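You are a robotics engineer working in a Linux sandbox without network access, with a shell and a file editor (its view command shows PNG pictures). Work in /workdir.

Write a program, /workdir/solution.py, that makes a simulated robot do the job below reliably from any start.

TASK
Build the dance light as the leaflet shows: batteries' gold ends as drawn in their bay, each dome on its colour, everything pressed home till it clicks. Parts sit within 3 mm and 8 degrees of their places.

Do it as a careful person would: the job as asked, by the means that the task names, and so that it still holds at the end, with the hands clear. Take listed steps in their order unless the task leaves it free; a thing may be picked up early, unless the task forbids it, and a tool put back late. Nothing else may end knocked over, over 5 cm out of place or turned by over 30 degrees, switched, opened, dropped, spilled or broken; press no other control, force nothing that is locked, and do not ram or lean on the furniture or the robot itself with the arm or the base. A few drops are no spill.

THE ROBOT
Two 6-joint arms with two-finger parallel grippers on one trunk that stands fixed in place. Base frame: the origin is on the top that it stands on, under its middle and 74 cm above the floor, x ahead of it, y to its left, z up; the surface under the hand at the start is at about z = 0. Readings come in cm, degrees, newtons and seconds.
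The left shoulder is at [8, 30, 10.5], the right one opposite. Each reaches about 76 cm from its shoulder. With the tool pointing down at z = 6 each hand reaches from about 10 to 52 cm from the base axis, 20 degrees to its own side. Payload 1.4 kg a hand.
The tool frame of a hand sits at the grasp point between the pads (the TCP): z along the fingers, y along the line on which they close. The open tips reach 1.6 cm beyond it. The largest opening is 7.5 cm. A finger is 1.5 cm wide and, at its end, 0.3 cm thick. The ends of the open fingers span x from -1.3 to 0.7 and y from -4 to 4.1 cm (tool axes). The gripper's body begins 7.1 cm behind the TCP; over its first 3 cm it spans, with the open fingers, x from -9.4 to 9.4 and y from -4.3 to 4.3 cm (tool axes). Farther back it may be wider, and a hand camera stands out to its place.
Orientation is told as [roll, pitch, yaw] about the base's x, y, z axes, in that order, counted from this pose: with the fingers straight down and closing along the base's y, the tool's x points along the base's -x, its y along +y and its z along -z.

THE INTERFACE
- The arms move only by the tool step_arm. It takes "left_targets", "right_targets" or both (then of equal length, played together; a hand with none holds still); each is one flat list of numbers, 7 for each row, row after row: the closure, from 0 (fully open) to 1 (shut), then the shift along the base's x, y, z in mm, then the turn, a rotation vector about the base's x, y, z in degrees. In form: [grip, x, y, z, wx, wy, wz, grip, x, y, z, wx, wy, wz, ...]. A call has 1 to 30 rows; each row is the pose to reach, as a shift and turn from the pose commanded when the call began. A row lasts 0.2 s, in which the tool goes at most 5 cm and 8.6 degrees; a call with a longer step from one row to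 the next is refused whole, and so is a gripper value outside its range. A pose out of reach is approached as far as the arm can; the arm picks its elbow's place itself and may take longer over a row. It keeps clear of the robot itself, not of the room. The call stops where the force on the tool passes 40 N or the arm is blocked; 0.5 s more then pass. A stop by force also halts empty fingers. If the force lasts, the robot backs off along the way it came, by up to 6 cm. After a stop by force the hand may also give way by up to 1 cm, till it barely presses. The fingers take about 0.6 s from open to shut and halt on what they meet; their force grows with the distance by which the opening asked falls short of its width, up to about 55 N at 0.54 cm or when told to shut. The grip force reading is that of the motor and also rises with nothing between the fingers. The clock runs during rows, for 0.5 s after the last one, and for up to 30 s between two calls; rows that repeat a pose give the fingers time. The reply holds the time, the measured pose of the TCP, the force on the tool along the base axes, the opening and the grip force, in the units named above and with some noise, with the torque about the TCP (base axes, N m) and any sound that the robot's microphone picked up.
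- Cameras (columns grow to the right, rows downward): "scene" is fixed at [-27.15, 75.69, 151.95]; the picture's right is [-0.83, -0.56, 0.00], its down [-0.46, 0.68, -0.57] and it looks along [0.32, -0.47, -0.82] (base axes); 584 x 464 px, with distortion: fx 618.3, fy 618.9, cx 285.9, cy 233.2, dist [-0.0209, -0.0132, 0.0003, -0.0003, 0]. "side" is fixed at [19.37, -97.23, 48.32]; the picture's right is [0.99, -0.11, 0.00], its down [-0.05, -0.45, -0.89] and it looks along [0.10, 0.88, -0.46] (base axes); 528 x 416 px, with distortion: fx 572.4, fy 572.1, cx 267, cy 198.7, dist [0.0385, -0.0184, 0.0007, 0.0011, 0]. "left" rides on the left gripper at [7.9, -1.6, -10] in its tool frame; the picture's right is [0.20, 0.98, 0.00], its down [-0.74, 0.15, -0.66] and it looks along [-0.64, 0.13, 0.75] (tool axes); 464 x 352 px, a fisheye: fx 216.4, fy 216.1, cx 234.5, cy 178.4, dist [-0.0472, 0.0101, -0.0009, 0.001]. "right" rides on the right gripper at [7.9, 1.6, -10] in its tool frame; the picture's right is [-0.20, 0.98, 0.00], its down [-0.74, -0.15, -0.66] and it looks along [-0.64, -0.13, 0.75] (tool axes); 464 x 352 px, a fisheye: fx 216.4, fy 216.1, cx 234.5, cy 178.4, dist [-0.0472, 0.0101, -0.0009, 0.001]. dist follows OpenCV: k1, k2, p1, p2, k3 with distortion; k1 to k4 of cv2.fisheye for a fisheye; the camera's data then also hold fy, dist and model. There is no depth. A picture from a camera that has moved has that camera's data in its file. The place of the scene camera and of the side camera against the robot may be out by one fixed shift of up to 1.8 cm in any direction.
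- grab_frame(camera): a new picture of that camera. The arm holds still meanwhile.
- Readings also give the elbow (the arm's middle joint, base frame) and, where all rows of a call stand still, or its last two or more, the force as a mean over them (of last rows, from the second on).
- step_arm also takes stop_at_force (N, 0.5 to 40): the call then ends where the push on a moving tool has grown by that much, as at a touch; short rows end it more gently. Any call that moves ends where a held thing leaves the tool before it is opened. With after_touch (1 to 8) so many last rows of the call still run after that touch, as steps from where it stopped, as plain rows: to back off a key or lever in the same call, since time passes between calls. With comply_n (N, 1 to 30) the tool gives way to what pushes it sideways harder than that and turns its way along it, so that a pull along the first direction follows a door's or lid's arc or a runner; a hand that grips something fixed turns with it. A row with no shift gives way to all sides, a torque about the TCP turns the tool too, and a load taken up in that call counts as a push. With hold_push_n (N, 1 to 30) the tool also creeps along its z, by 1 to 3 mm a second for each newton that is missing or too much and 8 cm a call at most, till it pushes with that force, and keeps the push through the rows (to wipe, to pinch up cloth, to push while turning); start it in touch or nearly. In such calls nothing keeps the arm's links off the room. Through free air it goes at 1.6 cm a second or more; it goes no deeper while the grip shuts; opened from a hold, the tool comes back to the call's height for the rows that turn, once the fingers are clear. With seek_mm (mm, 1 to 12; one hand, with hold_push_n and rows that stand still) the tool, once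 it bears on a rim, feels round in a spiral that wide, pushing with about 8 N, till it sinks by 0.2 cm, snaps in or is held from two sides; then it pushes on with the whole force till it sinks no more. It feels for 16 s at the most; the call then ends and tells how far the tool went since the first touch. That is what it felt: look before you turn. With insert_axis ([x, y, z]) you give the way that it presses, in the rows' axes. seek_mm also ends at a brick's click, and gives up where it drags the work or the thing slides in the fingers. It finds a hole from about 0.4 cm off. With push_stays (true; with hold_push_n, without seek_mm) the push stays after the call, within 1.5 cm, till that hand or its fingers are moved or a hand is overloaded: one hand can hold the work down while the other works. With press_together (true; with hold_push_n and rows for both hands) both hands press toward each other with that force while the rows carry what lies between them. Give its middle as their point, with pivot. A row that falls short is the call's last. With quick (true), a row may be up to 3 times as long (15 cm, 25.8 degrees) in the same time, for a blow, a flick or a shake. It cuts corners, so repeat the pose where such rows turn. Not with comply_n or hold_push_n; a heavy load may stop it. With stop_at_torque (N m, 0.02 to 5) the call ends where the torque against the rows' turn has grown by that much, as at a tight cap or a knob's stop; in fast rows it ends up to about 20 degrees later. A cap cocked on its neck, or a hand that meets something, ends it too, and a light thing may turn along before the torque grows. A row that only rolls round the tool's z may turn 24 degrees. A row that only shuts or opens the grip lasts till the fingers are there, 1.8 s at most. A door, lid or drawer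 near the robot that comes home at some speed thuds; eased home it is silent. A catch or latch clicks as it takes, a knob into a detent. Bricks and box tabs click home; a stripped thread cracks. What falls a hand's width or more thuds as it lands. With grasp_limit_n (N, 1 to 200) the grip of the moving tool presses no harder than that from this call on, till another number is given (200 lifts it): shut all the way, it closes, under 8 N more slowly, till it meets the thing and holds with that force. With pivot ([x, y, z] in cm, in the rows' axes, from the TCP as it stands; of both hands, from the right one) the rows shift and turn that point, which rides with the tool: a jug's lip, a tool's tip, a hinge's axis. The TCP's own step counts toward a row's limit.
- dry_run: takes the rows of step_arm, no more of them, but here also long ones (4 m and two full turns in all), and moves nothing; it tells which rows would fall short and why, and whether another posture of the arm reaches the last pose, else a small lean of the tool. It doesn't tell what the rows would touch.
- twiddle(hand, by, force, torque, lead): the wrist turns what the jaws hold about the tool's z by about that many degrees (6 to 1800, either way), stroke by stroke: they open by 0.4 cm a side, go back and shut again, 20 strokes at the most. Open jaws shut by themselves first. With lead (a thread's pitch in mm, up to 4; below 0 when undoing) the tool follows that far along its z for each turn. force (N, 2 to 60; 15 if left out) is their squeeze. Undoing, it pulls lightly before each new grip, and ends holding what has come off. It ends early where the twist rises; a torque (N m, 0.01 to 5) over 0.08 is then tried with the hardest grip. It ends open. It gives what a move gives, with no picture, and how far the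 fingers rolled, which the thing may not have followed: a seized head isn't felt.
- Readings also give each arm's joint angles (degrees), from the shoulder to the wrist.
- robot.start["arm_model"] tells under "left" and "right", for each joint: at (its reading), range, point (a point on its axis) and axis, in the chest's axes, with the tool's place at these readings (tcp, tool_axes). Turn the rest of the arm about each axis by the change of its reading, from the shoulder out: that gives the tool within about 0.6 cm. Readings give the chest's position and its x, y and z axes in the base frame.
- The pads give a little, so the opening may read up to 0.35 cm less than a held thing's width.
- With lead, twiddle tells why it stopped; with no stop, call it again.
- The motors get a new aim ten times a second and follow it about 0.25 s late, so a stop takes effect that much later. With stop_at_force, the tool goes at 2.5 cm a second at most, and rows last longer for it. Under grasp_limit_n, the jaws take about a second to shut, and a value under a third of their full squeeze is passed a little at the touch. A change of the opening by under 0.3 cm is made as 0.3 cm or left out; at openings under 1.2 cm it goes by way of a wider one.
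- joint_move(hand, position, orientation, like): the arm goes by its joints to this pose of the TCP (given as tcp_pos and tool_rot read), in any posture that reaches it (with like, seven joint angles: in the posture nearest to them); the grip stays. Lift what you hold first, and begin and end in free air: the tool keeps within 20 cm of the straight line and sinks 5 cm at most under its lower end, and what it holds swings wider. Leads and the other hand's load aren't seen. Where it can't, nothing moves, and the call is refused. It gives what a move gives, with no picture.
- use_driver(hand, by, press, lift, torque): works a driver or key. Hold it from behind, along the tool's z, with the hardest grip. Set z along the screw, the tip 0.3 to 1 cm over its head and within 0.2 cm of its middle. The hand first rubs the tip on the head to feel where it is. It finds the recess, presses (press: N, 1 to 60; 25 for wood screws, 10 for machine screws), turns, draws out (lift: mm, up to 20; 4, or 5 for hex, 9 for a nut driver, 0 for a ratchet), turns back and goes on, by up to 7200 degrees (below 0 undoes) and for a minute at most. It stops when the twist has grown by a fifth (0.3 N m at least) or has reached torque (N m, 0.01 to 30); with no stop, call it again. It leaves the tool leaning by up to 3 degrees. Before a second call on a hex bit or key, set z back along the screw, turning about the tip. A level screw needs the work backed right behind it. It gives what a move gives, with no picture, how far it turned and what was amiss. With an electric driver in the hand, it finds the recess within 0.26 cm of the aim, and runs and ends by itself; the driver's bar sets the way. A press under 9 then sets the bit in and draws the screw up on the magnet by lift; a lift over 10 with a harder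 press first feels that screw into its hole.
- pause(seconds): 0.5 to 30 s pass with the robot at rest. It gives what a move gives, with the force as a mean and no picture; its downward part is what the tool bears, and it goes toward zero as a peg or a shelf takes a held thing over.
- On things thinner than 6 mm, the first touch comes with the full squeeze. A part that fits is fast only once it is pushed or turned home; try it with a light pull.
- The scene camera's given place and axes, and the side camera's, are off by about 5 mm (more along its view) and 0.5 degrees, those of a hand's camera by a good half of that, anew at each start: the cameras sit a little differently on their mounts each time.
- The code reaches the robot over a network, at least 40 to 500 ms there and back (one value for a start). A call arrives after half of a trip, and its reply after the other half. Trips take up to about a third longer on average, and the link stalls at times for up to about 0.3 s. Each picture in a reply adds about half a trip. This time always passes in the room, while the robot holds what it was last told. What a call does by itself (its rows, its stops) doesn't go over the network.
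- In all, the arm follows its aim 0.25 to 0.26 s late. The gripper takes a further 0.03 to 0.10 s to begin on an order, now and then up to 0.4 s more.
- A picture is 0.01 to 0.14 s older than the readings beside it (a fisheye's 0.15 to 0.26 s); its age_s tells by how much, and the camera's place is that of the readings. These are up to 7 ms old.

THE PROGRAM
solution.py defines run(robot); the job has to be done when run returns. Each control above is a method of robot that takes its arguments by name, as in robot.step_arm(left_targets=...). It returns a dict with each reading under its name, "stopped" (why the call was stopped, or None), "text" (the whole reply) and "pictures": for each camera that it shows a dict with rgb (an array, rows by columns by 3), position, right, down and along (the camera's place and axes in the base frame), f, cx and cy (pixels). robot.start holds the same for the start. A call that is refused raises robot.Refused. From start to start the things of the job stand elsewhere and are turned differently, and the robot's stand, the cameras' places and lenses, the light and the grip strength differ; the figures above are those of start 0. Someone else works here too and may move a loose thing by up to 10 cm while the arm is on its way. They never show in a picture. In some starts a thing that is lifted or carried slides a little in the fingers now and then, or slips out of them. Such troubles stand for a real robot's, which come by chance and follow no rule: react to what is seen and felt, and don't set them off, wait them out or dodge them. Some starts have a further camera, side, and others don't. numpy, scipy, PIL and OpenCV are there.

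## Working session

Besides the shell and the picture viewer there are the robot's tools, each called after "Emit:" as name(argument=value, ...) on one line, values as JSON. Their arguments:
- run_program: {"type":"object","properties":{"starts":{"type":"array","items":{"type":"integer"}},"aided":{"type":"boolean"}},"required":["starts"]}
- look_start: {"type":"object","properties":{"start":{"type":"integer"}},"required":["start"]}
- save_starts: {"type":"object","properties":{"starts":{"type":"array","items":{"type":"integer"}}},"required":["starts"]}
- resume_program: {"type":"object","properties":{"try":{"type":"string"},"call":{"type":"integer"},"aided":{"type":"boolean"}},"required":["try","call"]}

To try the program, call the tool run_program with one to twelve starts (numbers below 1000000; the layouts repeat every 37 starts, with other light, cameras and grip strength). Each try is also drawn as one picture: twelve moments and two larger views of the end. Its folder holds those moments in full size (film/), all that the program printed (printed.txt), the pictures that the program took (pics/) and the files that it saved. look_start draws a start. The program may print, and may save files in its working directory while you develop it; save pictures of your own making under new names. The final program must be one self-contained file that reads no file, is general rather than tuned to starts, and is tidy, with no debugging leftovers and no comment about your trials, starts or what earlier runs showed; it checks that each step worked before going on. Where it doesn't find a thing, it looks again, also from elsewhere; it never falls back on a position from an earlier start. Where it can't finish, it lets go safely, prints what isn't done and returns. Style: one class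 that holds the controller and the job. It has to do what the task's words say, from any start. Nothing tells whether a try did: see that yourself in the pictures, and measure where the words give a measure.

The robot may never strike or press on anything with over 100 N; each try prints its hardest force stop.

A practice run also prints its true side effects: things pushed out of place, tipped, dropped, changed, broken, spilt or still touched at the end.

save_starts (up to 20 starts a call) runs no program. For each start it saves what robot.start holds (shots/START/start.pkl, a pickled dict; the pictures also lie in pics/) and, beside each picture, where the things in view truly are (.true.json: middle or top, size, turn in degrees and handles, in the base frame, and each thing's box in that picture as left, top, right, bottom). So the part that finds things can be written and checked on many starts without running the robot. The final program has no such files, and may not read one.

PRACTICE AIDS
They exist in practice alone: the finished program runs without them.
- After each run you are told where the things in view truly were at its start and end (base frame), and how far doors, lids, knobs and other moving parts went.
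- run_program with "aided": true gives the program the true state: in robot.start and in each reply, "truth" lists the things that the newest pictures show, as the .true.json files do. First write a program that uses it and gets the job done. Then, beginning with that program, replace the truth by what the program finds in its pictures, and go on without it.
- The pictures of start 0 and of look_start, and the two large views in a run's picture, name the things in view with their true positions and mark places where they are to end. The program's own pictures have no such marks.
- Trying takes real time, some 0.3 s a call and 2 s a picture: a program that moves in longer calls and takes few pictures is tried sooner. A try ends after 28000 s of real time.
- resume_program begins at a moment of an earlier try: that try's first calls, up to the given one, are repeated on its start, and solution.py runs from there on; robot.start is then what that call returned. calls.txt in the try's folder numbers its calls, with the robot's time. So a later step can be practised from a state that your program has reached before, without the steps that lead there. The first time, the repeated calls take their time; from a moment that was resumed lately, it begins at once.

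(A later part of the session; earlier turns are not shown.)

```bash
cd /workdir; cat src/m_plan.py src/e_room.py
```

```text
    # ---- planning

    def place_of(self, part):
        for arm in self.arms:
            if arm.held is part:
                return self.tool(arm) @ part.grasp
        return self.kit @ part.seat if part.built else part.pose

    def rate(self, arm, part, tools, grip, goal=None):
        """How good each pose of the tool is for taking or leaving a part, or for pressing it home at a goal."""
        shape, tools = tools.shape[:-2], tools.reshape(-1, 4, 4)
        score = np.full(len(tools), -np.inf)
        slant = angle_between(tools[:, :3, :3] @ arm.seat[:3, 3], Z)
        able = np.flatnonzero((tools[:, 2, 2] < 0.35) & (np.abs(tools[:, 2, 1]) < 0.55) & ((slant < 62) | (goal is None)))
        q = self.postures(arm, tools[able])
        able, q = able[joint_margin(q) > 2], q[joint_margin(q) > 2]
        margin = np.minimum(joint_margin(q), joint_margin(self.postures(arm, shift(0, 0, HOVER) @ tools[able])))
        if len(able):
            width = grip.opening if goal is None else min(grip.opening, grip.width + RELEASE_GAP)
            balls = hand_balls(arm.side, width, width - grip.width, 0.9).copy()
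            if goal is not None:  # the part will not sit in the fingers quite as planned
                balls[:, 3] += 0.03 * np.clip(norm(balls[:, :3]) - 2, 0, 12)
            gap = self.gap(arm, q, balls, part, sag=0.15 * (goal is not None))
            ease = roominess(gap) + np.minimum(margin, 12) / 6 - 8 * np.abs(tools[able, 2, 1])
            ease += 3 * np.minimum(self.own_gap(arm, q, hand_balls(arm.side, width)) - 1.5, 0)
            ease -= np.maximum(65 - q[:, 2], 0) / (20 if goal is None else 7) + np.maximum(np.abs(q[:, 0]) - 85, 0) / 12
            for failure in self.failures:
                ease -= 1.5 * np.exp(-(norm((tools[able] - failure)[:, :3].reshape(-1, 12) * np.tile([4, 4, 4, 0.6], 3))) ** 2 / 2)
            if goal is not None:
                wound = wind_up(arm.side, q, goal[:3, 3], 22)
                ease -= np.abs(wound).max(1) / 12 + np.maximum(np.abs(wound).max(1) - MOST_WIND_UP, 0) / 2
                ease -= np.maximum(slant[able] - 40, 0) / 8 + 20 * (joint_margin(q + wound) < 0)
                ease += 8 * np.minimum(self.own_gap(arm, q + wound, hand_balls(arm.side, width)), 0)
            score[able] = np.where((gap > -self.squeeze) & (margin > 1), ease, -np.inf)
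        return score.reshape(shape)

    def options(self, arm, part, pose, holds, grip, home=False):
        """For each way to hold the part at a pose, the best pose of the tool and its score."""
        level = pose if part.kind == 'cover' else frame(pose[:3, 3], pose[:3, 2])
        tools = level @ spins(part.kind) @ holds[:, None]
        scores = self.rate(arm, part, tools, grip, pose if home else None)
        return tools[np.arange(len(holds)), scores.argmax(1)], scores.max(1)

    def ends(self, part, pose, arms, home=False, starts=None):
        """The options of each arm and grip for one end of a part's way; only those that are usable at the other, if given."""
        def usable(holds, key):
            return holds if starts is None else np.where(starts[key][1][:, None, None] > starts[key][1].max() - 12, holds, np.nan)
        return {(arm.name, k): self.options(arm, part, pose, usable(grip.holds, (arm.name, k)), grip, home)
                for arm in arms for k, grip in enumerate(grips(part.kind)) if grip.firm or not home}

    def carry(self, part, starts, finishes):
        """The best way to carry a part in one grasp, from the options at both ends."""
        plans = []
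        for name, k in sorted(starts.keys() & finishes.keys()):
            grip, (takes, taking), (leaves, leaving) = grips(part.kind)[k], starts[name, k], finishes[name, k]
            best = (taking + leaving + grip.merit).argmax()
            plans.append(Record(arm=self.arms[name == 'right'], grip=grip, height=grip.heights[best], rest=None,
                                take=takes[best], leave=leaves[best], taking=taking[best],
                                score=taking[best] + leaving[best] + grip.merit[best]))
        return max(plans, key=lambda plan: plan.score)

    def free_spots(self, part):
        """Places with room all round on the table or a mat."""
        places = np.stack(combinations(np.arange(12, 48, 2.0), np.arange(-50, 51, 2.0)), 1)
        spots = np.c_[places, ground(self.room.floors, places)]
        size = 6.5 if part.kind in ('ball', 'cover', 'spindle') else 4.5
        around = spots[:, None] + np.vstack([circle(size, 0, 12), circle(size / 2, 0, 7), circle(0, 0, 1)])
        even = (ground(self.room.floors, around) == spots[:, 2:]) & (at_cells(mean_over(self.room.open, (9, 9)), around) > 0.7)
        return spots[even.all(1) & (clearance(around + 0.5 * Z, np.zeros(20), self.solids(part) + ROBOT_FEET) > 0.45)]

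    def rests(self, part, homes, stride):
        """Poses in which to lay or stand a part, with how well it can be carried home from each; the best first."""
        kind, spots, rests = KINDS[part.kind], self.random.permutation(self.free_spots(part))[:50], []
        ways = [resting_poses(part.kind, 30)[len(kind.stands):]]
        ways += [shift(0, 0, kind.foot) @ turn(2, np.arange(0, 180, 30))] if kind.foot is not None else []
        for resting in ways if len(spots) else ():
            poses = (shift(spots)[:, None] @ resting).reshape(-1, 4, 4)
            worth = np.full(len(poses), -np.inf)
            for (name, k), (_, leaving) in homes.items():
                arm, grip = self.arms[name == 'right'], grips(part.kind)[k]
                holds, balls = turn(2, [0, 180]) @ grip.holds[:, None], hand_balls(arm.side, grip.opening)
                over_table = (apply(resting[0] @ holds, balls[:, :3])[..., 2] - balls[:, 3]).min(2).max(1)
                hope = leaving + grip.merit + roominess(over_table)
                order = np.argsort(-hope)
                usable = order[np.sort(np.unique(grip.leans[order], return_index=True)[1])][:10]
                scores = self.rate(arm, part, poses[:, None, None] @ holds[usable], grip).max(2)
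                worth = np.maximum(worth, (scores + (leaving + grip.merit)[usable]).max(1))
            order = np.argsort(-worth)[:np.isfinite(worth).sum()]
            rests += [(worth[k], poses[k]) for k in np.r_[order[:4], order[4:40:4], order[40::stride]]]
        return sorted(rests, key=lambda rest: -rest[0])

    def plan(self, part, arms):
        """How to carry a part home, or else to a rest from where that is easier."""
        starts, homes = self.ends(part, part.pose, arms), self.ends(part, self.kit @ part.seat, self.arms, True)
        best = self.carry(part, starts, homes)
        if part.kind == 'bulb' and 0.14 < abs(part.pose[2, 2]) < 0.97:  # it is too small for its tilt to be seen well
            best.score -= 5
        ideal = max((leaving + grips(part.kind)[k].merit).max() for (_, k), (_, leaving) in homes.items())
        if best.score < min(ideal + 4 - RELAY_COST, GOOD_ENOUGH):
            for worth, pose in self.rests(part, homes, 40):
                if worth - RELAY_COST > best.score + 0.3:
                    plan = self.carry(part, starts, self.ends(part, pose, arms, starts=starts))
                    if np.isfinite(plan.score):
                        plan.rest, plan.score = pose, min(plan.score + 1 - min(plan.taking, 0), worth) - RELAY_COST
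                        best = max(best, plan, key=lambda plan: plan.score)
        if not np.isfinite(best.score):
            best.arm = min(arms, key=lambda arm: -arm.side * part.pose[1, 3])
        return best

    def easiest(self, steps):
        """Of the steps that may come next and the loose parts for them, a pair that is easy now but may not stay so."""
        def worth(pair):
            step, part = pair
            now, last = (max(self.carry(part, starts[id(part)], options[id(step)]).score, -9) for options in (homes, crowded))
            return now + 0.8 * (now - last) - 3 * step.attempts
        pairs = [(step, part) for step in steps for part in alike(self.parts, step) if not part.built]
        if not pairs:
            raise Setback('no %s is to be found' % steps[0].kind)
        if len(pairs) == 1:
            return pairs[0]
        starts = {id(part): part for _, part in pairs}
        starts = {key: self.ends(part, part.pose, self.arms) for key, part in starts.items()}
        homes = {id(step): self.ends(step, self.kit @ step.seat, self.arms, True) for step in steps}
        self.parts, parts = self.parts + steps, self.parts
        crowded = {id(step): self.ends(step, self.kit @ step.seat, self.arms, True) for step in steps}
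        self.parts = parts
        return max(pairs, key=worth)
# ---------------------------------------------------------------- seeing the room

CELL = 0.25
CELLS = np.stack(np.meshgrid(np.arange(0, 84, CELL), np.arange(-72, 72, CELL), indexing='ij'), -1)
MAT_SIZE = np.array([29.4, 21.0])
LEAFLET_SIZE, LEAFLET_LEAN = (42, 30), 27
TUB_SIZE, HEAP, WOOD_HEIGHT = np.array([30, 21, 9]), (10, 6.5, 6), 0.8


def clarity(view, points, pixels=None):
    """How well a picture shows points on the table: best from near and above."""
    away = view.pose[:3, 3] - points
    return (30 * np.maximum(away[..., 2], 0) / norm(away) ** 2) ** 3 * is_free(view, project(view, points) if pixels is None else pixels)


def clearest(views, place):
    """The two or three pictures that show a place best."""
    marks = np.array([clarity(view, np.r_[place, 1] + circle(1.5, 0, 4)).min() for view in views])
    return [views[k] for rank, k in enumerate(np.argsort(-marks)[:3]) if marks[k] >= (0, 0.03, 0.2)[rank] * marks.max()]


def overhead(views, height, *names, backdrop=None):
    """Maps of a level plane: how well each cell is seen, and how much it has of each of the named looks.

    With a backdrop, only what is seen against its cells counts.
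    """
    points = np.dstack([CELLS, np.broadcast_to(height, CELLS.shape[:2])]).astype(np.float32)
    seen, maps = 1e-3, [0] * len(names)
    for view in views:
        pixels, eye = project(view, points), view.pose[:3, 3]
        weight = np.float32(clarity(view, points, pixels))
        if backdrop is not None:
            weight *= at_cells(backdrop, points + (points - eye) * points[..., 2:] / (eye[2] - points[..., 2:]))
        seen = seen + weight
        maps = [total + weight * look_at(view, name, pixels) for total, name in zip(maps, names)]
    return [seen] + [total / seen for total in maps]


def mean_over(chart, size):
    """The mean of a map over a rectangle round each cell."""
    cells = 2 * np.round(np.array(size) / CELL / 2).astype(int) + 1
    return cv2.blur(np.float32(chart), (int(cells[1]), int(cells[0])), borderType=cv2.BORDER_CONSTANT)


def peaks(chart, apart, least, most):
    """The places of a map's highest peaks."""
    chart, found = chart.copy(), []
    while len(found) < most and chart.max() > least:
        found.append(CELLS[np.unravel_index(chart.argmax(), chart.shape)])
        chart[norm(CELLS - found[-1]) < apart] = 0
    return found


def at_cells(chart, places):
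    return sample(np.float32(chart), ((places[..., :2] - CELLS[0, 0]) / CELL)[..., ::-1])


def patches(mask, least):
    """The upright rectangles (middle, half size) round a map's patches that cover at least so much."""
    stats = cv2.connectedComponentsWithStats(np.uint8(mask))[2][1:]
    return [(CELLS[0, 0] + CELL * (np.array([top, left]) + np.array([rows - 1, columns - 1]) / 2),
             CELL * np.array([rows, columns]) / 2) for left, top, columns, rows, area in stats if area * CELL ** 2 > least]


def room_round(solids, height):
    """How far each cell of a level plane is from the solids."""
    points = np.dstack([CELLS, np.broadcast_to(height, CELLS.shape[:2])])
    return np.min([distance(solid, points) for solid in solids], 0)


def ground(floors, places):
    """The height at the places of the table, or of the highest of some level blocks on it."""
    return np.max([(np.abs((places[..., :2] - floor.pose[:2, 3]) @ floor.pose[:2, :2]) < floor.half[:2]).all(-1)
                   * (floor.pose[2, 3] + floor.half[2]) for floor in floors], 0)


def map_room(views, covered):
    """The mats, the leaflet, the tub and the wall, and which cells are open table, besides those that the base covers."""
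    mat = overhead(views, MAT, 'mat')[1]
    mats = peaks(mean_over(mat, MAT_SIZE), MAT_SIZE[0], 0.4, 2)
    if len(mats) < 2:
        return None

    seen, paper, table = overhead(views, 0, 'paper', 'table')
    strip = mean_over(paper, (1.5, LEAFLET_SIZE[0]))
    behind_mats = np.abs(CELLS[..., 0] - mats[0][0] - MAT_SIZE[0] / 2) < MAT_SIZE[0] / 2
    foot = peaks((np.roll(strip, -3, 0) - np.roll(strip, 4, 0)) * behind_mats, 1, 0.25, 1)
    if not foot:
        return None
    x, y, yaw = combinations(np.arange(-1.5, 1.6, CELL), np.arange(-6, 6.1, 0.5), np.arange(-10, 11))
    feet = shift(foot[0][0] + x, foot[0][1] + y, 0) @ turn(2, yaw)
    inside = np.stack(combinations((0.4, 0.9), np.linspace(-0.49, 0.49, 40) * LEAFLET_SIZE[0], [0]), 1)
    foot = feet[(at_cells(paper, apply(feet, inside)) - at_cells(paper, apply(feet, inside - 1.3 * X))).sum(1).argmax()]
    behind = (CELLS - foot[:2, 3]) @ foot[:2, 0]
    paper = overhead(views, np.clip(behind / np.tan(np.radians(LEAFLET_LEAN)), 0, 20), 'paper')[1]
    feet = foot @ shift(0, np.arange(-10, 10.1, CELL), 0)
    margins = np.stack(combinations(np.arange(0.5, 6, 0.5), (-1, 1), [0]), 1)
    inner, outer = (at_cells(paper, apply(feet, margins * [1, LEAFLET_SIZE[0] / 2 + out, 1])) for out in (-0.6, 0.6))
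    foot = feet[((inner - outer).mean(1) + at_cells(paper, apply(feet, inside)).mean(1)).argmax()]
    tall = [box(foot @ turn(1, LEAFLET_LEAN) @ shift(10, 0, LEAFLET_SIZE[1] / 2),
                (10.2, LEAFLET_SIZE[0] / 2 + 0.5, LEAFLET_SIZE[1] / 2 + 0.5))]

    tub = np.minimum(*(overhead(views, height, 'tub')[1] for height in (0, TUB_SIZE[2])))
    inner, rim, outer = (mean_over(tub, TUB_SIZE[:2] + more) * np.prod(TUB_SIZE[:2] + more) for more in (-4, 0, 4))
    for middle in peaks(rim - 0.7 * inner - 1.5 * (outer - rim), 1, 25, 1):
        tall += [box(shift(*middle, TUB_SIZE[2] / 2), TUB_SIZE / 2 + 0.9, 1.5), box(shift(*middle, TUB_SIZE[2]), HEAP)]

    beside = np.abs(np.abs(CELLS[0, :, 1] - foot[1, 3]) - LEAFLET_SIZE[0] / 2 - 18) < 10
    rows = np.average(table[:, beside], 1, seen[:, beside]) > 0.4
    wall = foot[0, 3] + np.clip(CELLS[rows, 0, 0].max(initial=0) - foot[0, 3], 15, 21)  # the leaflet leans toward it
    tall.append(box(shift(wall + 10, 0, 30), (10, 90, 30)))

    bare = cv2.morphologyEx(np.uint8((table + mat > 0.5) | covered), cv2.MORPH_CLOSE, np.ones((41, 41), np.uint8)) > 0
    floors = [box(shift(*middle, MAT / 2), (*MAT_SIZE / 2, MAT / 2)) for middle in mats]
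    return Record(floors=floors, tall=tall, solids=floors + tall,
                  open=bare & (room_round(tall + ROBOT_FEET, 0.1) > 0.3) & (CELLS[..., 0] > 5))


def find_wood(views, room, parts):
    """The wooden rings, rails and holders on the mats."""
    wood = (overhead(views, MAT + 0.6, 'wood')[1] > 0.4) & (mean_over(ground(room.floors, CELLS), (1.5, 1.5)) > 0.99 * MAT)
    for part in parts:
        if part.kind in ('battery', 'dome', 'ball'):
            wood &= norm(CELLS - part.pose[:2, 3]) > 0.5 + np.abs(skin(part.kind, 8) @ part.pose[:2, :3].T).max()
    return [box(shift(*middle, MAT + WOOD_HEIGHT / 2), (*half, WOOD_HEIGHT / 2), half.min())
            for middle, half in patches(wood, 0.4)]


def cover_chart(edges):
    """How much like the outline of the cover a map's edges are round each cell."""
    points = np.stack(combinations(*[np.arange(-28, 29) * CELL] * 2, [0]), 1)
    best = 0
    for yaw in range(0, 180, 6):
        away = distance(box(turn(2, yaw), PLATE * [1, 1, 100]), points).reshape(57, 57)
        rim, inner = np.abs(away) < 0.3, (away < -0.6) & (away > -1.6)
        best = np.maximum(best, cv2.filter2D(np.float32(edges), -1, np.float32(rim / rim.sum() - inner / inner.sum())))
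    return best


def levels_near(floors, place):
    """The heights of what a part near a place may rest on."""
    return np.unique(ground(floors, place[:2] + circle(2, 0, 8)[:, :2]))


def guess_part(views, room, kind, colour, place, reach):
    """The part that might be near a place; its fit is above zero if it is likely to be there.

    Pictures from far apart may not quite agree on where it is, so each may also count alone.
    """
    part, levels = Record(kind=kind, colour=colour, seat=None, built=False, fast=False), levels_near(room.floors, place)
    part.pose, part.fit, _ = locate(views, part, place, levels, reach, 30)
    if part.fit < KINDS[kind].least + 0.1 and len(views) > 1:
        pose = locate(views[:1], part, place, levels, reach + 0.4, 30)[0]
        alone = np.mean([merit_of([view], part, scan([view], part, [pose], 1.5, 0.12)[0]) for view in views]) - 0.15
        if alone > part.fit:
            part.pose, part.fit = pose, alone
    unusual = kind in (('battery', 'bulb') if part.pose[2, 2] > 0.9 else ('spindle',))
    part.fit -= KINDS[kind].least + 0.15 * unusual
    return part


def find_parts(views, room, where):
    """Guesses at the parts that rest on the given cells."""
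    level = ground(room.floors, CELLS)
    *colours, gold, pale, wood, mat, table, edges = overhead(
        views, level + 1.2, *HUES, 'gold', 'pale', 'wood', 'mat', 'table', 'glitter', backdrop=room.open)[1:]
    flat = overhead(views, level + 0.3, 'edge', backdrop=room.open)[1]
    glitter = mean_over(overhead(views, level + 4.2, 'glitter')[1], (5, 5)) * (room_round(room.tall, 3.75) > 3)
    odd = mean_over(0.5 * edges + 0.5 * np.where(level > 0, 1 - mat, 1 - table) - wood, (1.5, 1.5))
    odd *= (mean_over(room.open, (6, 6)) > 0.99) * (1 - 3 * np.abs(mean_over(level, (3, 3)) - level))
    # What to look for: kinds, colour, a map of where they may be, its least peak, how many peaks, and how far off.
    searches = [(['dome'], colour, mean_over(chart, (2, 2)), 0.35, 3, 1.0) for colour, chart in zip(HUES, colours)]
    searches += [(['battery'], None, mean_over(gold, (1.5, 1.5)), 0.25, 6, 2.2),
                 (['ball'], None, glitter, 0.3, 3, 3.0),
                 (['cover'], None, cover_chart(flat), 0.25, 6, 1.2),
                 (['bulb', 'knob'], None, mean_over(pale, (1, 1)), 0.25, 16, 0.8),
                 (['spindle'], None, odd, 0.5, 14, 1.2)]
    found, space = [], 9.0 * (where & room.open & (norm(np.abs(CELLS) - SHOULDER[:2]) < REACH))
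    for kinds, colour, chart, least, most, reach in searches:
        margin = 0.3 if 'bulb' in kinds else 0.9
        for place in peaks(chart * (space > margin), 1.3 * max(reach, KINDS[kinds[0]].width), least, most):
            if at_cells(space, place) > margin:
                guesses = [guess_part(clearest(views, place), room, kind, colour, place, reach) for kind in kinds]
                DEBUG.extend((part.kind, colour, place, at_cells(chart, place).round(2), round(float(part.fit), 2), middle_of(part.kind, part.pose), part.pose[:3, 2]) for part in guesses)
                guesses = [part for part in guesses if part.fit > -0.2 and at_cells(space, middle_of(part.kind, part.pose)) > 0.1]
                found += guesses
                for part in guesses:
                    if part.fit > 0.1:
                        space = np.minimum(space, room_round(part_solids(part.kind, part.pose), middle_of(part.kind, part.pose)[2]))
    return found
DEBUG = []


def choose_parts(built, guesses):
    """The best of the guesses that are not in each other's way, as many as the kit has besides the built parts."""
    def overlap(part, other):
        return clearance(middle_of(part.kind, part.pose)[None, None], np.zeros(1), part_solids(other.kind, other.pose))[0] < 0.3
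    loose = []
    for part in sorted(guesses, key=lambda part: -part.fit):
        if (len(alike(built + loose, part)) < WANTED.get(part.kind, 1)
                and not any(overlap(part, other) or overlap(other, part) for other in loose)):
            loose.append(part)
    return loose


def gold_side(view, kit, seat):
    """Above zero if the battery drawn on the bay's floor at a seat has its gold end toward the base's y."""
    total = 0
    for sign in (1, -1):
        points = apply(kit, np.stack(combinations(BAY[0] + np.array([-0.5, 0, 0.5]), seat + sign * np.array([0.9, 1.3, 1.7]),
                                                  [BAY[2]]), 1))
        pixels = project(view, points)
        colours = sample(view.rgb, pixels)[is_free(view, pixels) & ~hidden(view, points, kit_solids(kit))]
        if len(colours) < 6:
            return 0
        total += sign * warmth(colours.mean(0))
    return total
```

```bash
cd /workdir; cat src/k_control.py
```

```text
# ---------------------------------------------------------------- the controller and the job

HOVER = 2.5  # how high over a part the hand begins to move straight
RELEASE_GAP = 0.7  # how much wider than a part the fingers are opened to let it go
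GRIP_FORCE, NIP_FORCE = 45, 20
FLEX = 0.016  # how far the hand seems to sink for each newton that it presses with
SQUEEZE, MOST_SQUEEZE = 0.25, 1.0  # how far the fingers may have to push their way in, as a rule and at need
RELAY_COST, GOOD_ENOUGH = 2.5, 6.5  # what putting a part down on its way costs, and the score at which no plan needs that
ATTEMPTS, PATIENCE = 14, 12000  # how often a step is tried, and for how many seconds the job
# The way of the cover's low corner: how far it is from its place, its height, the share of the tilt, and the yaw.
HOOKING = np.array([(0.3, 0.9, 1, 0), (0.3, 0.45, 1, 0), (0.3, 0.2, 1, 0), (0.3, 0, 1, 0), (0.3, 0, 1, 0), (0, 0, 1, 0),
                    (-0.25, 0, 1, 0), (-0.5, 0, 1, 0), (-0.5, 0, 1, 1.5), (-0.5, 0, 0.8, -1.5), (-0.5, 0, 0.6, 1.5),
                    (-0.5, 0, 0.4, -1.5), (-0.5, 0, 0.2, 0.8), (-0.5, 0, 0, -0.8), (-0.5, 0, 0, 1.5), (-0.5, 0, 0, 0),
                    (-0.5, 0, 0, -1.5), (-0.25, 0, 0, 0), (0, 0, 0, 0), (0, 0, 0, 0)])
# Till the room has been seen, the hands stay high and no farther ahead than they are at the start.
UNSEEN_ROOM = Record(solids=[box(shift(63, 0, 15), (15, 70, 15)), box(shift(30, 0, 4), (25, 70, 5))])


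def leaflet():
    """The stages of the job in their order, each with its steps; how the batteries lie is left to be seen."""
    def stage(kind, seats, colours=(None,) * 6):
        return [Record(kind=kind, colour=colour, seat=seat, built=True, attempts=0) for seat, colour in zip(seats, colours)]
    return [stage('battery', [None, None]), stage('cover', [shift(BAY[0], 0, 3.6)]), stage('bulb', shift(SOCKETS + 0.65 * Z)),
            stage('dome', shift(SOCKETS), HUES), stage('knob', [shift(SHAFT)]), stage('spindle', [shift(HUB + 1.2 * Z)]),
            stage('ball', [shift(HUB + 10.55 * Z)])]


def is_covered(part, parts):
    """Whether a part that is built in has another built in over it."""
    lid = {'battery': 'cover', 'bulb': 'dome'}.get(part.kind)
    return any(other.built and other.kind == lid and norm((other.seat - part.seat)[:2, 3]) < 3 for other in parts)


def is_parked(arm):
    return np.abs(arm.q - PARKED).max() < 5


def roominess(gap):
    """What a gap between the hand and the things round it is worth."""
    return 6 * np.minimum(gap, 0.4) + np.minimum(gap, 1.5) + 20 * np.minimum(gap - 0.05, 0)


class Setback(Exception):
    """A step did not work out and has to be begun again."""


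class NoWay(Setback):
    """The arm cannot get to where it is wanted."""


class DanceLight:

    def __init__(self, robot):
        self.robot = robot
        self.arms = [Record(name=name, side=side, errors=slice(first, first + 17), grip=0.0, held=None,
                            greys=np.ones((1, 3)), play=FRICTION.copy(), slack=np.zeros(6), motors=None)
                     for name, side, first in (('left', 1, 0), ('right', -1, 17))]
        self.room, self.wood, self.parts = UNSEEN_ROOM, [], []
        self.read(robot.start)
        for arm in self.arms:
            arm.command = arm.motors.copy()
            picture = robot.start['pictures'].get(arm.name) or self.grab(arm.name)
            arm.seat = invert(links(arm.side, arm.motors)[6]) @ camera_pose(picture)
        self.state = np.zeros(37)  # the errors of both arms, then x, y and yaw of the base
        self.state[34] = 30
        self.covariance = np.diag(np.r_[ARM_SPREAD, ARM_SPREAD, 5, 5, 20] ** 2)
        self.mistakes = []  # the parts that a closer look did not bear out
        self.failures = []  # the poses of the tool at which taking or pressing a part went wrong
        self.squeeze = SQUEEZE
        self.stages, self.surveys = leaflet(), 0
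        self.random = np.random.default_rng(0)

    # ---- readings

    def read(self, reply):
        self.reply = reply
        for arm in self.arms:
            pose = shift(reply[arm.name + '_tcp_pos'])
            pose[:3, :3] = Rotation.from_euler('xyz', reply[arm.name + '_tool_rot'], degrees=True).as_matrix()
            motors = solve_joints(arm.side, pose @ DOWN)
            told = np.delete(reply[arm.name + '_joint angles'], 2)
            if not np.all(np.abs(motors - told) < 0.5):
                motors = told
            if arm.motors is not None:
                arm.slack = np.clip(arm.slack + motors - arm.motors, -BACKLASH, BACKLASH)
            arm.motors, arm.q = motors, motors - arm.slack
            arm.width = reply[arm.name + '_gripper_width']
            arm.force = np.array(reply[arm.name + '_ft_force'])
        self.listen(reply)

    def listen(self, reply):
        """Keeps track of which parts are fast: a snap is a part going home, a pop is one coming loose."""
        def how_far(part):
            return min(norm(middle_of(part.kind, self.place_of(part)) - self.tool(arm)[:3, 3]) for arm in self.arms)
        for sound in re.findall('snap|pop', reply.get('heard') or ''):
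            held = [arm.held for arm in self.arms if arm.held]
            built = sorted((part for part in self.parts if part.built and not is_covered(part, self.parts)), key=how_far)
            for part in [part for part in held + built if part.fast == (sound == 'pop')][:1]:
                part.fast = sound == 'snap'
                self.note(sound, part.kind, part.colour)

    def grab(self, camera):
        reply = self.robot.grab_frame(camera=camera)
        self.listen(reply)
        return reply['pictures'][camera]

    def other(self, arm):
        return self.arms[arm is self.arms[0]]

    def tool(self, arm, q=None):
        return true_tool(arm.side, self.state[arm.errors], arm.q if q is None else q)

    def postures(self, arm, tool):
        return readings_for(arm.side, self.state[arm.errors], tool)

    def camera_seat(self, arm):
        return arm.seat @ twist(self.state[arm.errors][11:])

    @property
    def kit(self):
        return kit_pose(self.state[34:])

    def look(self, arm):
        """A picture from the hand's camera, with the hand itself marked as hiding the room."""
        self.read(self.robot.pause(seconds=0.5))  # a picture shows the past, so the arm has to have been at rest
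        view = make_view(self.grab(arm.name))
        view.tool = self.tool(arm)
        view.pose = view.tool @ self.camera_seat(arm)
        arm.lens = mask_hand(view, arm.width)
        arm.greys = np.vstack([arm.greys, table_greys(arm.lens)])[:1500]
        arm.lens.cast = np.median(arm.greys, 0).astype(np.float32)
        return arm.lens

    # ---- moving

    def send(self, arm, commands, **options):
        """Plays joint commands as rows of the tool's pose; False if the arm was stopped."""
        commands = np.clip(commands, *(LIMITS + [1.5, -1.5]).T)
        poses = links(arm.side, np.vstack([arm.command, commands]))[6]
        rows = np.c_[np.full(len(commands), arm.grip), 10 * (poses[1:, :3, 3] - poses[0, :3, 3]),
                     untwist(poses[1:] @ invert(poses[0]))[:, 3:]]
        self.read(self.robot.step_arm(**{arm.name + '_targets': rows.ravel().tolist()}, **options))
        arm.command = arm.motors.copy() if self.reply['stopped'] else commands[-1]
        if 'out of reach' in self.reply['text']:
            self.anchor(arm, arm.motors)
            raise NoWay('the %s arm fell short' % arm.name)
        return not self.reply['stopped']

    def anchor(self, arm, q):
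        """Makes sure of what the arm is commanded, by a move by joints to a posture that it all but has."""
        tool, arm.command = links(arm.side, q)[6], q.copy()
        self.read(self.robot.joint_move(hand=arm.name, position=tool[:3, 3].tolist(), like=np.insert(q, 2, 0).tolist(),
                                        orientation=Rotation.from_matrix((tool @ DOWN)[:3, :3]).as_euler('xyz', True).tolist()))

    def drive(self, arm, corners, pace=4.5):
        """Plays joint commands along straight stretches, no more than pace cm a row."""
        fine = np.vstack([arm.command, corners])
        fine = np.vstack([np.linspace(a, b, 2 + int(np.abs(b - a).max()))[1:] for a, b in zip(fine, fine[1:])])
        poses = links(arm.side, np.vstack([arm.command, fine]))[6]
        turns = norm(untwist(poses[1:] @ invert(poses[:-1]))[:, 3:])
        effort = np.cumsum(np.maximum(norm(np.diff(poses[:, :3, 3], axis=0)) / pace, turns / 7.6) + 1e-6)
        marks = np.linspace(0, effort[-1], 2 + int(effort[-1]))[1:]
        commands = np.stack([np.interp(marks, np.r_[0, effort], np.r_[a, b]) for a, b in zip(arm.command, fine.T)], 1)
        rows = 12 if turns.sum() > 90 else 20  # beyond a quarter turn, a step counts for more than it truly turns
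        return all(self.send(arm, chunk) for chunk in np.array_split(commands, -(-len(commands) // rows)))

    def lead(self, arm, path):
        """Commands that run ahead of a path of postures by what friction and backlash hold the joints back."""
        commands, at, ahead, play = [], arm.q, arm.command - arm.q, arm.play + BACKLASH
        for q in path:
            moving, way = np.abs(q - at) > 0.03, np.sign(q - at)
            needed = play * np.interp(np.abs(q - at), (0.1, 0.8), (0.7, 1))
            ahead = np.where(moving, way * np.clip(way * ahead, needed, play + 0.3), np.clip(ahead, -play - 0.3, play + 0.3))
            at = np.where(moving, q, at)
            commands.append(at + ahead)
        return np.array(commands)

    def follow(self, arm, path, pace=4.5):
        if not self.drive(arm, self.lead(arm, path), pace):
            raise Setback('the %s arm was stopped: %s' % (arm.name, self.reply['stopped']))

    def solids(self, ignore=None):
        """All that stands on the table."""
        loose = [part for part in self.parts if part is not ignore and all(part is not arm.held for arm in self.arms)]
        return (self.room.solids + self.wood + kit_solids(self.kit)
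                + [solid for part in loose for solid in part_solids(part.kind, self.place_of(part))])

    def own_gap(self, arm, q, balls, now=False):
        """How far the hand and the forearm are from the robot itself: now, or once the other arm has made way."""
        other, frames = self.other(arm), links(arm.side, q)
        solids = ROBOT_FEET + arm_solids(other.side, other.q if now or other.held else PARKED)
        return np.min([clearance(apply(frames[6], balls[:, :3]), balls[:, 3], solids), clearance(*arm_balls(arm.side, q), [TRUNK]),
                       clearance(apply(invert(frames[1]) @ frames[6], balls[:, :3]), balls[:, 3], [UPPER_ARM_SOLID])], 0)

    def gap(self, arm, q, balls=None, ignore=None, sag=0.0, now=False):
        """How far the arm is from everything else at each posture; its hand is as it is now unless given as balls."""
        other = self.other(arm)
        if balls is None:
            load = apply(arm.held.grasp, skin(arm.held.kind, 8)) if arm.held else np.zeros((0, 3))
            balls = np.vstack([hand_balls(arm.side, arm.width), np.c_[load, np.zeros(len(load))]])
        middles, radii = arm_balls(arm.side, q + self.state[arm.errors][:6])
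        points = np.concatenate([apply(self.tool(arm, q), balls[:, :3]), middles], 1) - sag * Z
        gaps = [clearance(points, np.r_[balls[:, 3], radii], self.solids(ignore) + [TABLE]), self.own_gap(arm, q, balls, now)]
        if now or other.held:
            gaps.append(clearance(middles, radii, arm_solids(other.side, other.q)))
        return np.min(gaps, 0)

    def route(self, arm, goal, berth=2.0):
        """The corners of a way to a posture that gives everything a wide berth, or else a narrower one."""
        def is_clear(a, b):
            path = np.linspace(a, b, 3 + int(np.abs(b - a).max() / 2))
            away = np.abs(path[:, None] - [arm.q, goal]).max(2)
            return np.all(self.gap(arm, path, now=True) > np.minimum((ends - 0.25 + 0.06 * away).min(1), berth))

        def ways_out(q):
            tool = self.tool(arm, q)
            lifted = [shift(0, 0, rise) @ tool @ shift(0, 0, -back) for rise, back in ((4, 0), (2, 5), (10, 0), (6, 9))]
            folded = [q + share * (PARKED - q) * [0, 1, 1, 0, 0, 0] for share in (0.3, 0.6, 1)]
            return [[q]] + [[q, via] for via in list(self.postures(arm, np.array(lifted))) + folded
                            if joint_margin(via) > 0 and is_clear(q, via)]

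        def length(way):
            return (20 + np.abs(np.diff(way, axis=0)).max(1)).sum()
        ends = self.gap(arm, np.array([arm.q, goal]), now=True)
        if is_clear(arm.q, goal):
            return [goal]
        trees = ways_out(arm.q), ways_out(goal)
        pairs = [(first, last) for first in trees[0] for last in trees[1]]
        for _ in range(200):
            for first, last in sorted(pairs, key=lambda pair: length(pair[0] + pair[1][::-1])):
                if is_clear(first[-1], last[-1]):
                    way, corners = first + last[::-1], []
                    while len(way) > 1:
                        way = way[next((k for k in range(len(way) - 1, 1, -1) if is_clear(way[0], way[k])), 1):]
                        corners.append(way[0])
                    return corners
            target = self.random.uniform([-70, -40, 40, -30, 40, -110], [90, 50, 140, 85, 140, 110])
            nearest = [min(tree, key=lambda way: norm(way[-1] - target)) for tree in trees]
            steps = [way[-1] + (target - way[-1]) * min(1, 35 / norm(target - way[-1])) for way in nearest]
            pairs = []
            for k, (way, step) in enumerate(zip(nearest, steps)):
                if is_clear(way[-1], step):
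                    trees[k].append(way + [step])
                    pair = [trees[k][-1], min(trees[1 - k], key=lambda other: norm(other[-1] - step))]
                    pairs.append(pair[::1 - 2 * k])
        if berth > 1:
            return self.route(arm, goal, 0.8)
        raise NoWay('no clear way for the %s arm' % arm.name)

    def travel(self, arm, goal):
        other = self.other(arm)
        if np.isnan(goal).any():
            raise NoWay('the %s arm is too short' % arm.name)
        if goal is not PARKED and not other.held and not is_parked(other):
            self.park(other)
        for corner in self.route(arm, goal):
            self.follow(arm, [corner], 3.0 if arm.held else 4.5)

    def park(self, arm):
        self.travel(arm, PARKED)
        self.anchor(arm, PARKED)

    def line(self, arm, tool):
        """The postures that lead the tool along a straight line."""
        start = self.tool(arm)
        count = 2 + int(norm(tool[:3, 3] - start[:3, 3]))
        path = self.postures(arm, between(start, tool, np.linspace(0, 1, count)[1:]))
        if np.isnan(path).any():
            raise Setback('out of reach')
        return np.clip(path, *LIMITS.T)

    def glide(self, arm, tool, pace=1.0):
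        self.follow(arm, self.line(arm, tool), pace)

    def settle(self, arm, tool, point, tolerance, most):
        """Nudges the joints till a point in the tool's axes rests where it would at the pose."""
        for _ in range(most):
            if norm((apply(self.tool(arm), point) - apply(tool, point)) / tolerance) < 1:
                break
            self.glide(arm, tool, 0.15)

    def press(self, arm, tool, point, force, way=()):
        """Aims the tool at a pose and winds the soft joints up so far that it bears down on the point with the force."""
        q = self.line(arm, tool)[-1]
        wound = wind_up(arm.side, q, point, force)
        wound *= min(1, MOST_WIND_UP / (np.abs(wound).max() + 1e-9))
        last = q + np.clip(10 * wound, -1, 1) * (arm.play + BACKLASH) + wound
        self.drive(arm, list(self.lead(arm, way)) + [last], 0.2 + force / 25 if force else 0.8)

    def set_grip(self, arm, width, **options):
        arm.grip = float(np.clip(1 - width / OPENING, 0, 1))
        self.send(arm, np.tile(arm.command, (2, 1)), **options)

    # ---- looking

    def viewpoints(self, arm, target, reach, steepest=35, count=1500, gap=2.5):
        """Postures from which the camera sees the target clear of the fingers, at most so far from straight down."""
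        random = self.random
        slant, azimuth = steepest * np.sqrt(random.uniform(0, 1, count)), random.uniform(-180, 180, count)
        sight = turn(2, azimuth) @ turn(1, 180 - slant) @ turn(2, random.uniform(-180, 180, count))
        tools = (shift(target) @ sight @ shift(0, 0, -reach) @ turn(1, random.uniform(10, 24, count))
                 @ shift(-arm.seat[:3, 3]))
        q = self.postures(arm, tools)
        q = q[(joint_margin(q) > 5) & (q[:, 1] > -38)][:250]  # an arm that leans far back hangs otherwise in its gears
        return q[self.gap(arm, q) > gap] if len(q) else q

    def survey(self, arm, spots, reach=32, most=8):
        """Takes pictures till each of the spots on the table has been seen twice from near and above."""
        targets = spots[self.random.integers(0, len(spots), 30)]
        choices = np.vstack([self.viewpoints(arm, target, reach, 40, 60) for target in targets])
        cameras = self.tool(arm, choices) @ self.camera_seat(arm)
        away = cameras[:, None, :3, 3] - spots
        worth = np.clip(2.2 - norm(away) / reach, 0, 1) * np.clip((60 - angle_between(away, Z)) / 25, 0, 1)
        worth *= is_free(arm.lens, project(moved(arm.lens, np.eye(4)), apply(invert(cameras), spots)))
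        wanted, chosen = np.full(len(spots), 1.8), []
        while len(choices) and len(chosen) < most:
            gain = np.minimum(worth, wanted).dot(wanted)
            if gain.max() < 0.04 * len(spots):
                break
            chosen.append(choices[gain.argmax()])
            wanted = np.maximum(wanted - worth[gain.argmax()], 0)
            worth[norm(cameras[:, :3, 3] - cameras[gain.argmax(), :3, 3]) < 0.3 * reach] = 0
        return list(self.tour(arm, chosen))

    def tour(self, arm, postures):
        """Yields a picture from each of the postures that the arm can get to."""
        while postures:
            postures.sort(key=lambda q: np.abs(q - arm.q).max())
            try:
                self.travel(arm, postures.pop(0))
            except NoWay:
                continue
            yield self.look(arm)

    def sight_kit(self, arm, view):
        """Learns from a picture of the base where it stands and how the arm is truly built.

        Gives the pose that the base has for this arm in this posture, or None if the picture does not show it.
        """
        domed = [part.colour for part in self.parts if part.kind == 'dome' and part.built]
        solids = kit_solids(np.eye(4))[4:]
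        solids += [solid for part in self.parts if part.built for solid in part_solids(part.kind, part.seat)]
        if arm.held:
            solids += part_solids(arm.held.kind, invert(self.kit) @ view.tool @ arm.held.grasp)
        kit, matches = find_kit(view, domed)
        if kit is not None:
            fit = fit_discs(view, align_to_spots(view, kit, matches, domed), solids)
        else:
            kit, fit = self.kit, fit_discs(view, invert(self.kit) @ view.pose, solids)
        if not fit:
            return None
        camera, spread = fit

        def misfit(state):
            errors = state[arm.errors]
            expected = invert(kit_pose(state[34:])) @ true_tool(arm.side, errors, arm.q) @ arm.seat @ twist(errors[11:])
            return untwist(shift(-HUB) @ expected @ invert(camera) @ shift(HUB))
        noise = spread + np.diag(ARM_NOISE ** 2)
        slope, miss = jacobian(misfit, self.state), misfit(self.state)
        if miss @ np.linalg.solve(slope @ self.covariance @ slope.T + noise, miss) > 40 or self.covariance[36, 36] > 99:
            self.forget_kit(5, 20)
            self.state[34:] = *apply(kit, HUB)[:2], heading(kit[:3, 0])
        state = self.state
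        for _ in range(3):
            slope = jacobian(misfit, state)
            gain = self.covariance @ slope.T @ np.linalg.inv(slope @ self.covariance @ slope.T + noise)
            state = self.state - gain @ (misfit(state) + slope @ (self.state - state))
        self.state, self.covariance = state, self.covariance - gain @ slope @ self.covariance
        self.note('kit', arm.name, miss, misfit(state), state[34:], np.sqrt(np.diag(spread)))
        leeway = np.diag((3 * ARM_NOISE) ** 2)
        return self.kit @ about_hub(leeway @ np.linalg.solve(leeway + spread, misfit(state)))

    def forget_kit(self, shifted, turned):
        """Allows for the base having been moved by about so much."""
        self.covariance[34:, 34:] += np.diag([shifted, shifted, turned]) ** 2

    def find_base(self, arm):
        """Looks for the base from above, first where it is thought to be and then round about."""
        hub = apply(self.kit, HUB)
        for target in np.vstack([hub, hub, hub + circle(12, 0, 5), [(25, y, TOP) for y in (0, 25, -25)]]):
            choices = self.viewpoints(arm, target, 26 if arm.held is None else 30)
            if len(choices):
                self.travel(arm, choices[np.abs(choices - arm.q).max(1).argmin()])
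                if self.sight_kit(arm, self.look(arm)) is not None:
                    return
        raise Setback('the base is not to be seen')

    def calibrate(self, arm):
        """Looks at the base from postures that differ as much as may be."""
        self.find_base(arm)
        hub = apply(self.kit, HUB)
        choices = np.vstack([self.viewpoints(arm, hub, reach, 50) for reach in (15, 20, 25)])
        chosen = [arm.q]
        for _ in range(7):
            apart = norm((choices[:, None] - chosen) * [1, 1, 1, 1, 1, 0.7]).min(1)
            chosen.append(choices[apart.argmax()])
        for view in self.tour(arm, chosen[1:]):
            self.sight_kit(arm, view)

    def take_stock(self):
        """Looks over the whole table to learn what stands where; every other time from nearer by."""
        self.surveys += 1
        reach = 32 if self.surveys % 2 else 27
        spots = np.stack(combinations(np.arange(10, 70, 3.0), np.arange(-63, 64, 3.0), [0]), 1)
        if self.room is not UNSEEN_ROOM:
            spots = spots[at_cells(self.room.open, spots) > 0.5]
        views = []
        for arm in self.arms:
            far = norm((spots - SHOULDER * [1, arm.side, 1])[:, :2])
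            views += self.survey(arm, spots[(spots[:, 1] * arm.side > -3) & (far > 7) & (far < REACH)], reach, int(8200 / reach ** 2))
            self.find_base(arm)
        self.park(arm)
        for view in views:
            blank_out(view, apply(self.kit, KIT_SIZE * np.stack(combinations((-1, 0, 1), (-1, 0, 1), (0, 1)), 1)), 1)
        covered = room_round([box(self.kit, KIT_SIZE)], 1) < 0
        if self.room is UNSEEN_ROOM:
            self.room = map_room(views, covered) or UNSEEN_ROOM
            if self.room is UNSEEN_ROOM:
                raise Setback('the mats and the leaflet are not to be seen')
        built, known = ([part for part in self.parts if part.built == state] for state in (True, False))
        guesses = find_parts(views, self.room, ~covered)
        if self.surveys > 1 and sum(part.fit > 0 for part in choose_parts(built, guesses)) + len(built) < sum(map(len, self.stages)):
            guesses += self.search_base(built, covered)
        for part in guesses:
            part.fit -= 0.15 * sum(norm((other.pose - part.pose)[:3, 3]) < 2 for other in alike(self.mistakes, part))
        for part in known:
            part.fit = min(part.fit - 0.1, -0.05)
        loose = choose_parts(built, guesses + known)
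        self.parts, self.wood = built + loose, find_wood(views, self.room, loose)
        self.note('stock', [(part.kind, part.colour, round(part.fit, 2), middle_of(part.kind, part.pose)) for part in loose])

    def deck(self):
        """The blocks of the base on which a part may come to lie."""
        shut = any(part.built and part.kind == 'cover' for part in self.parts)
        return kit_solids(self.kit)[:4] + [box(self.kit, (*KIT_SIZE[:2], TOP if shut else BAY[2]))]

    def survey_base(self, reach):
        spots = apply(self.kit, KIT_SIZE * np.stack(combinations(np.linspace(-1, 1, 7), np.linspace(-1, 1, 5), [1]), 1))
        arm = self.arms[int(self.kit[1, 3] < 0)]
        views = self.survey(arm, spots, reach, 4)
        self.park(arm)
        return views

    def search_base(self, built, covered):
        """Guesses at loose parts on the base itself."""
        views = self.survey_base(24)
        taken = [solid for part in built if part.kind != 'cover' for solid in part_solids(part.kind, self.place_of(part))]
        room = Record(floors=self.deck(), tall=self.room.tall, open=np.ones_like(covered))
        guesses = find_parts(views, room, covered & (room_round(taken + self.room.tall, TOP + 1.2) > 0.3)) if views else []
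        for part in guesses:
            part.fit -= 0.1
        return guesses

    def note(self, *what):
        pass
```

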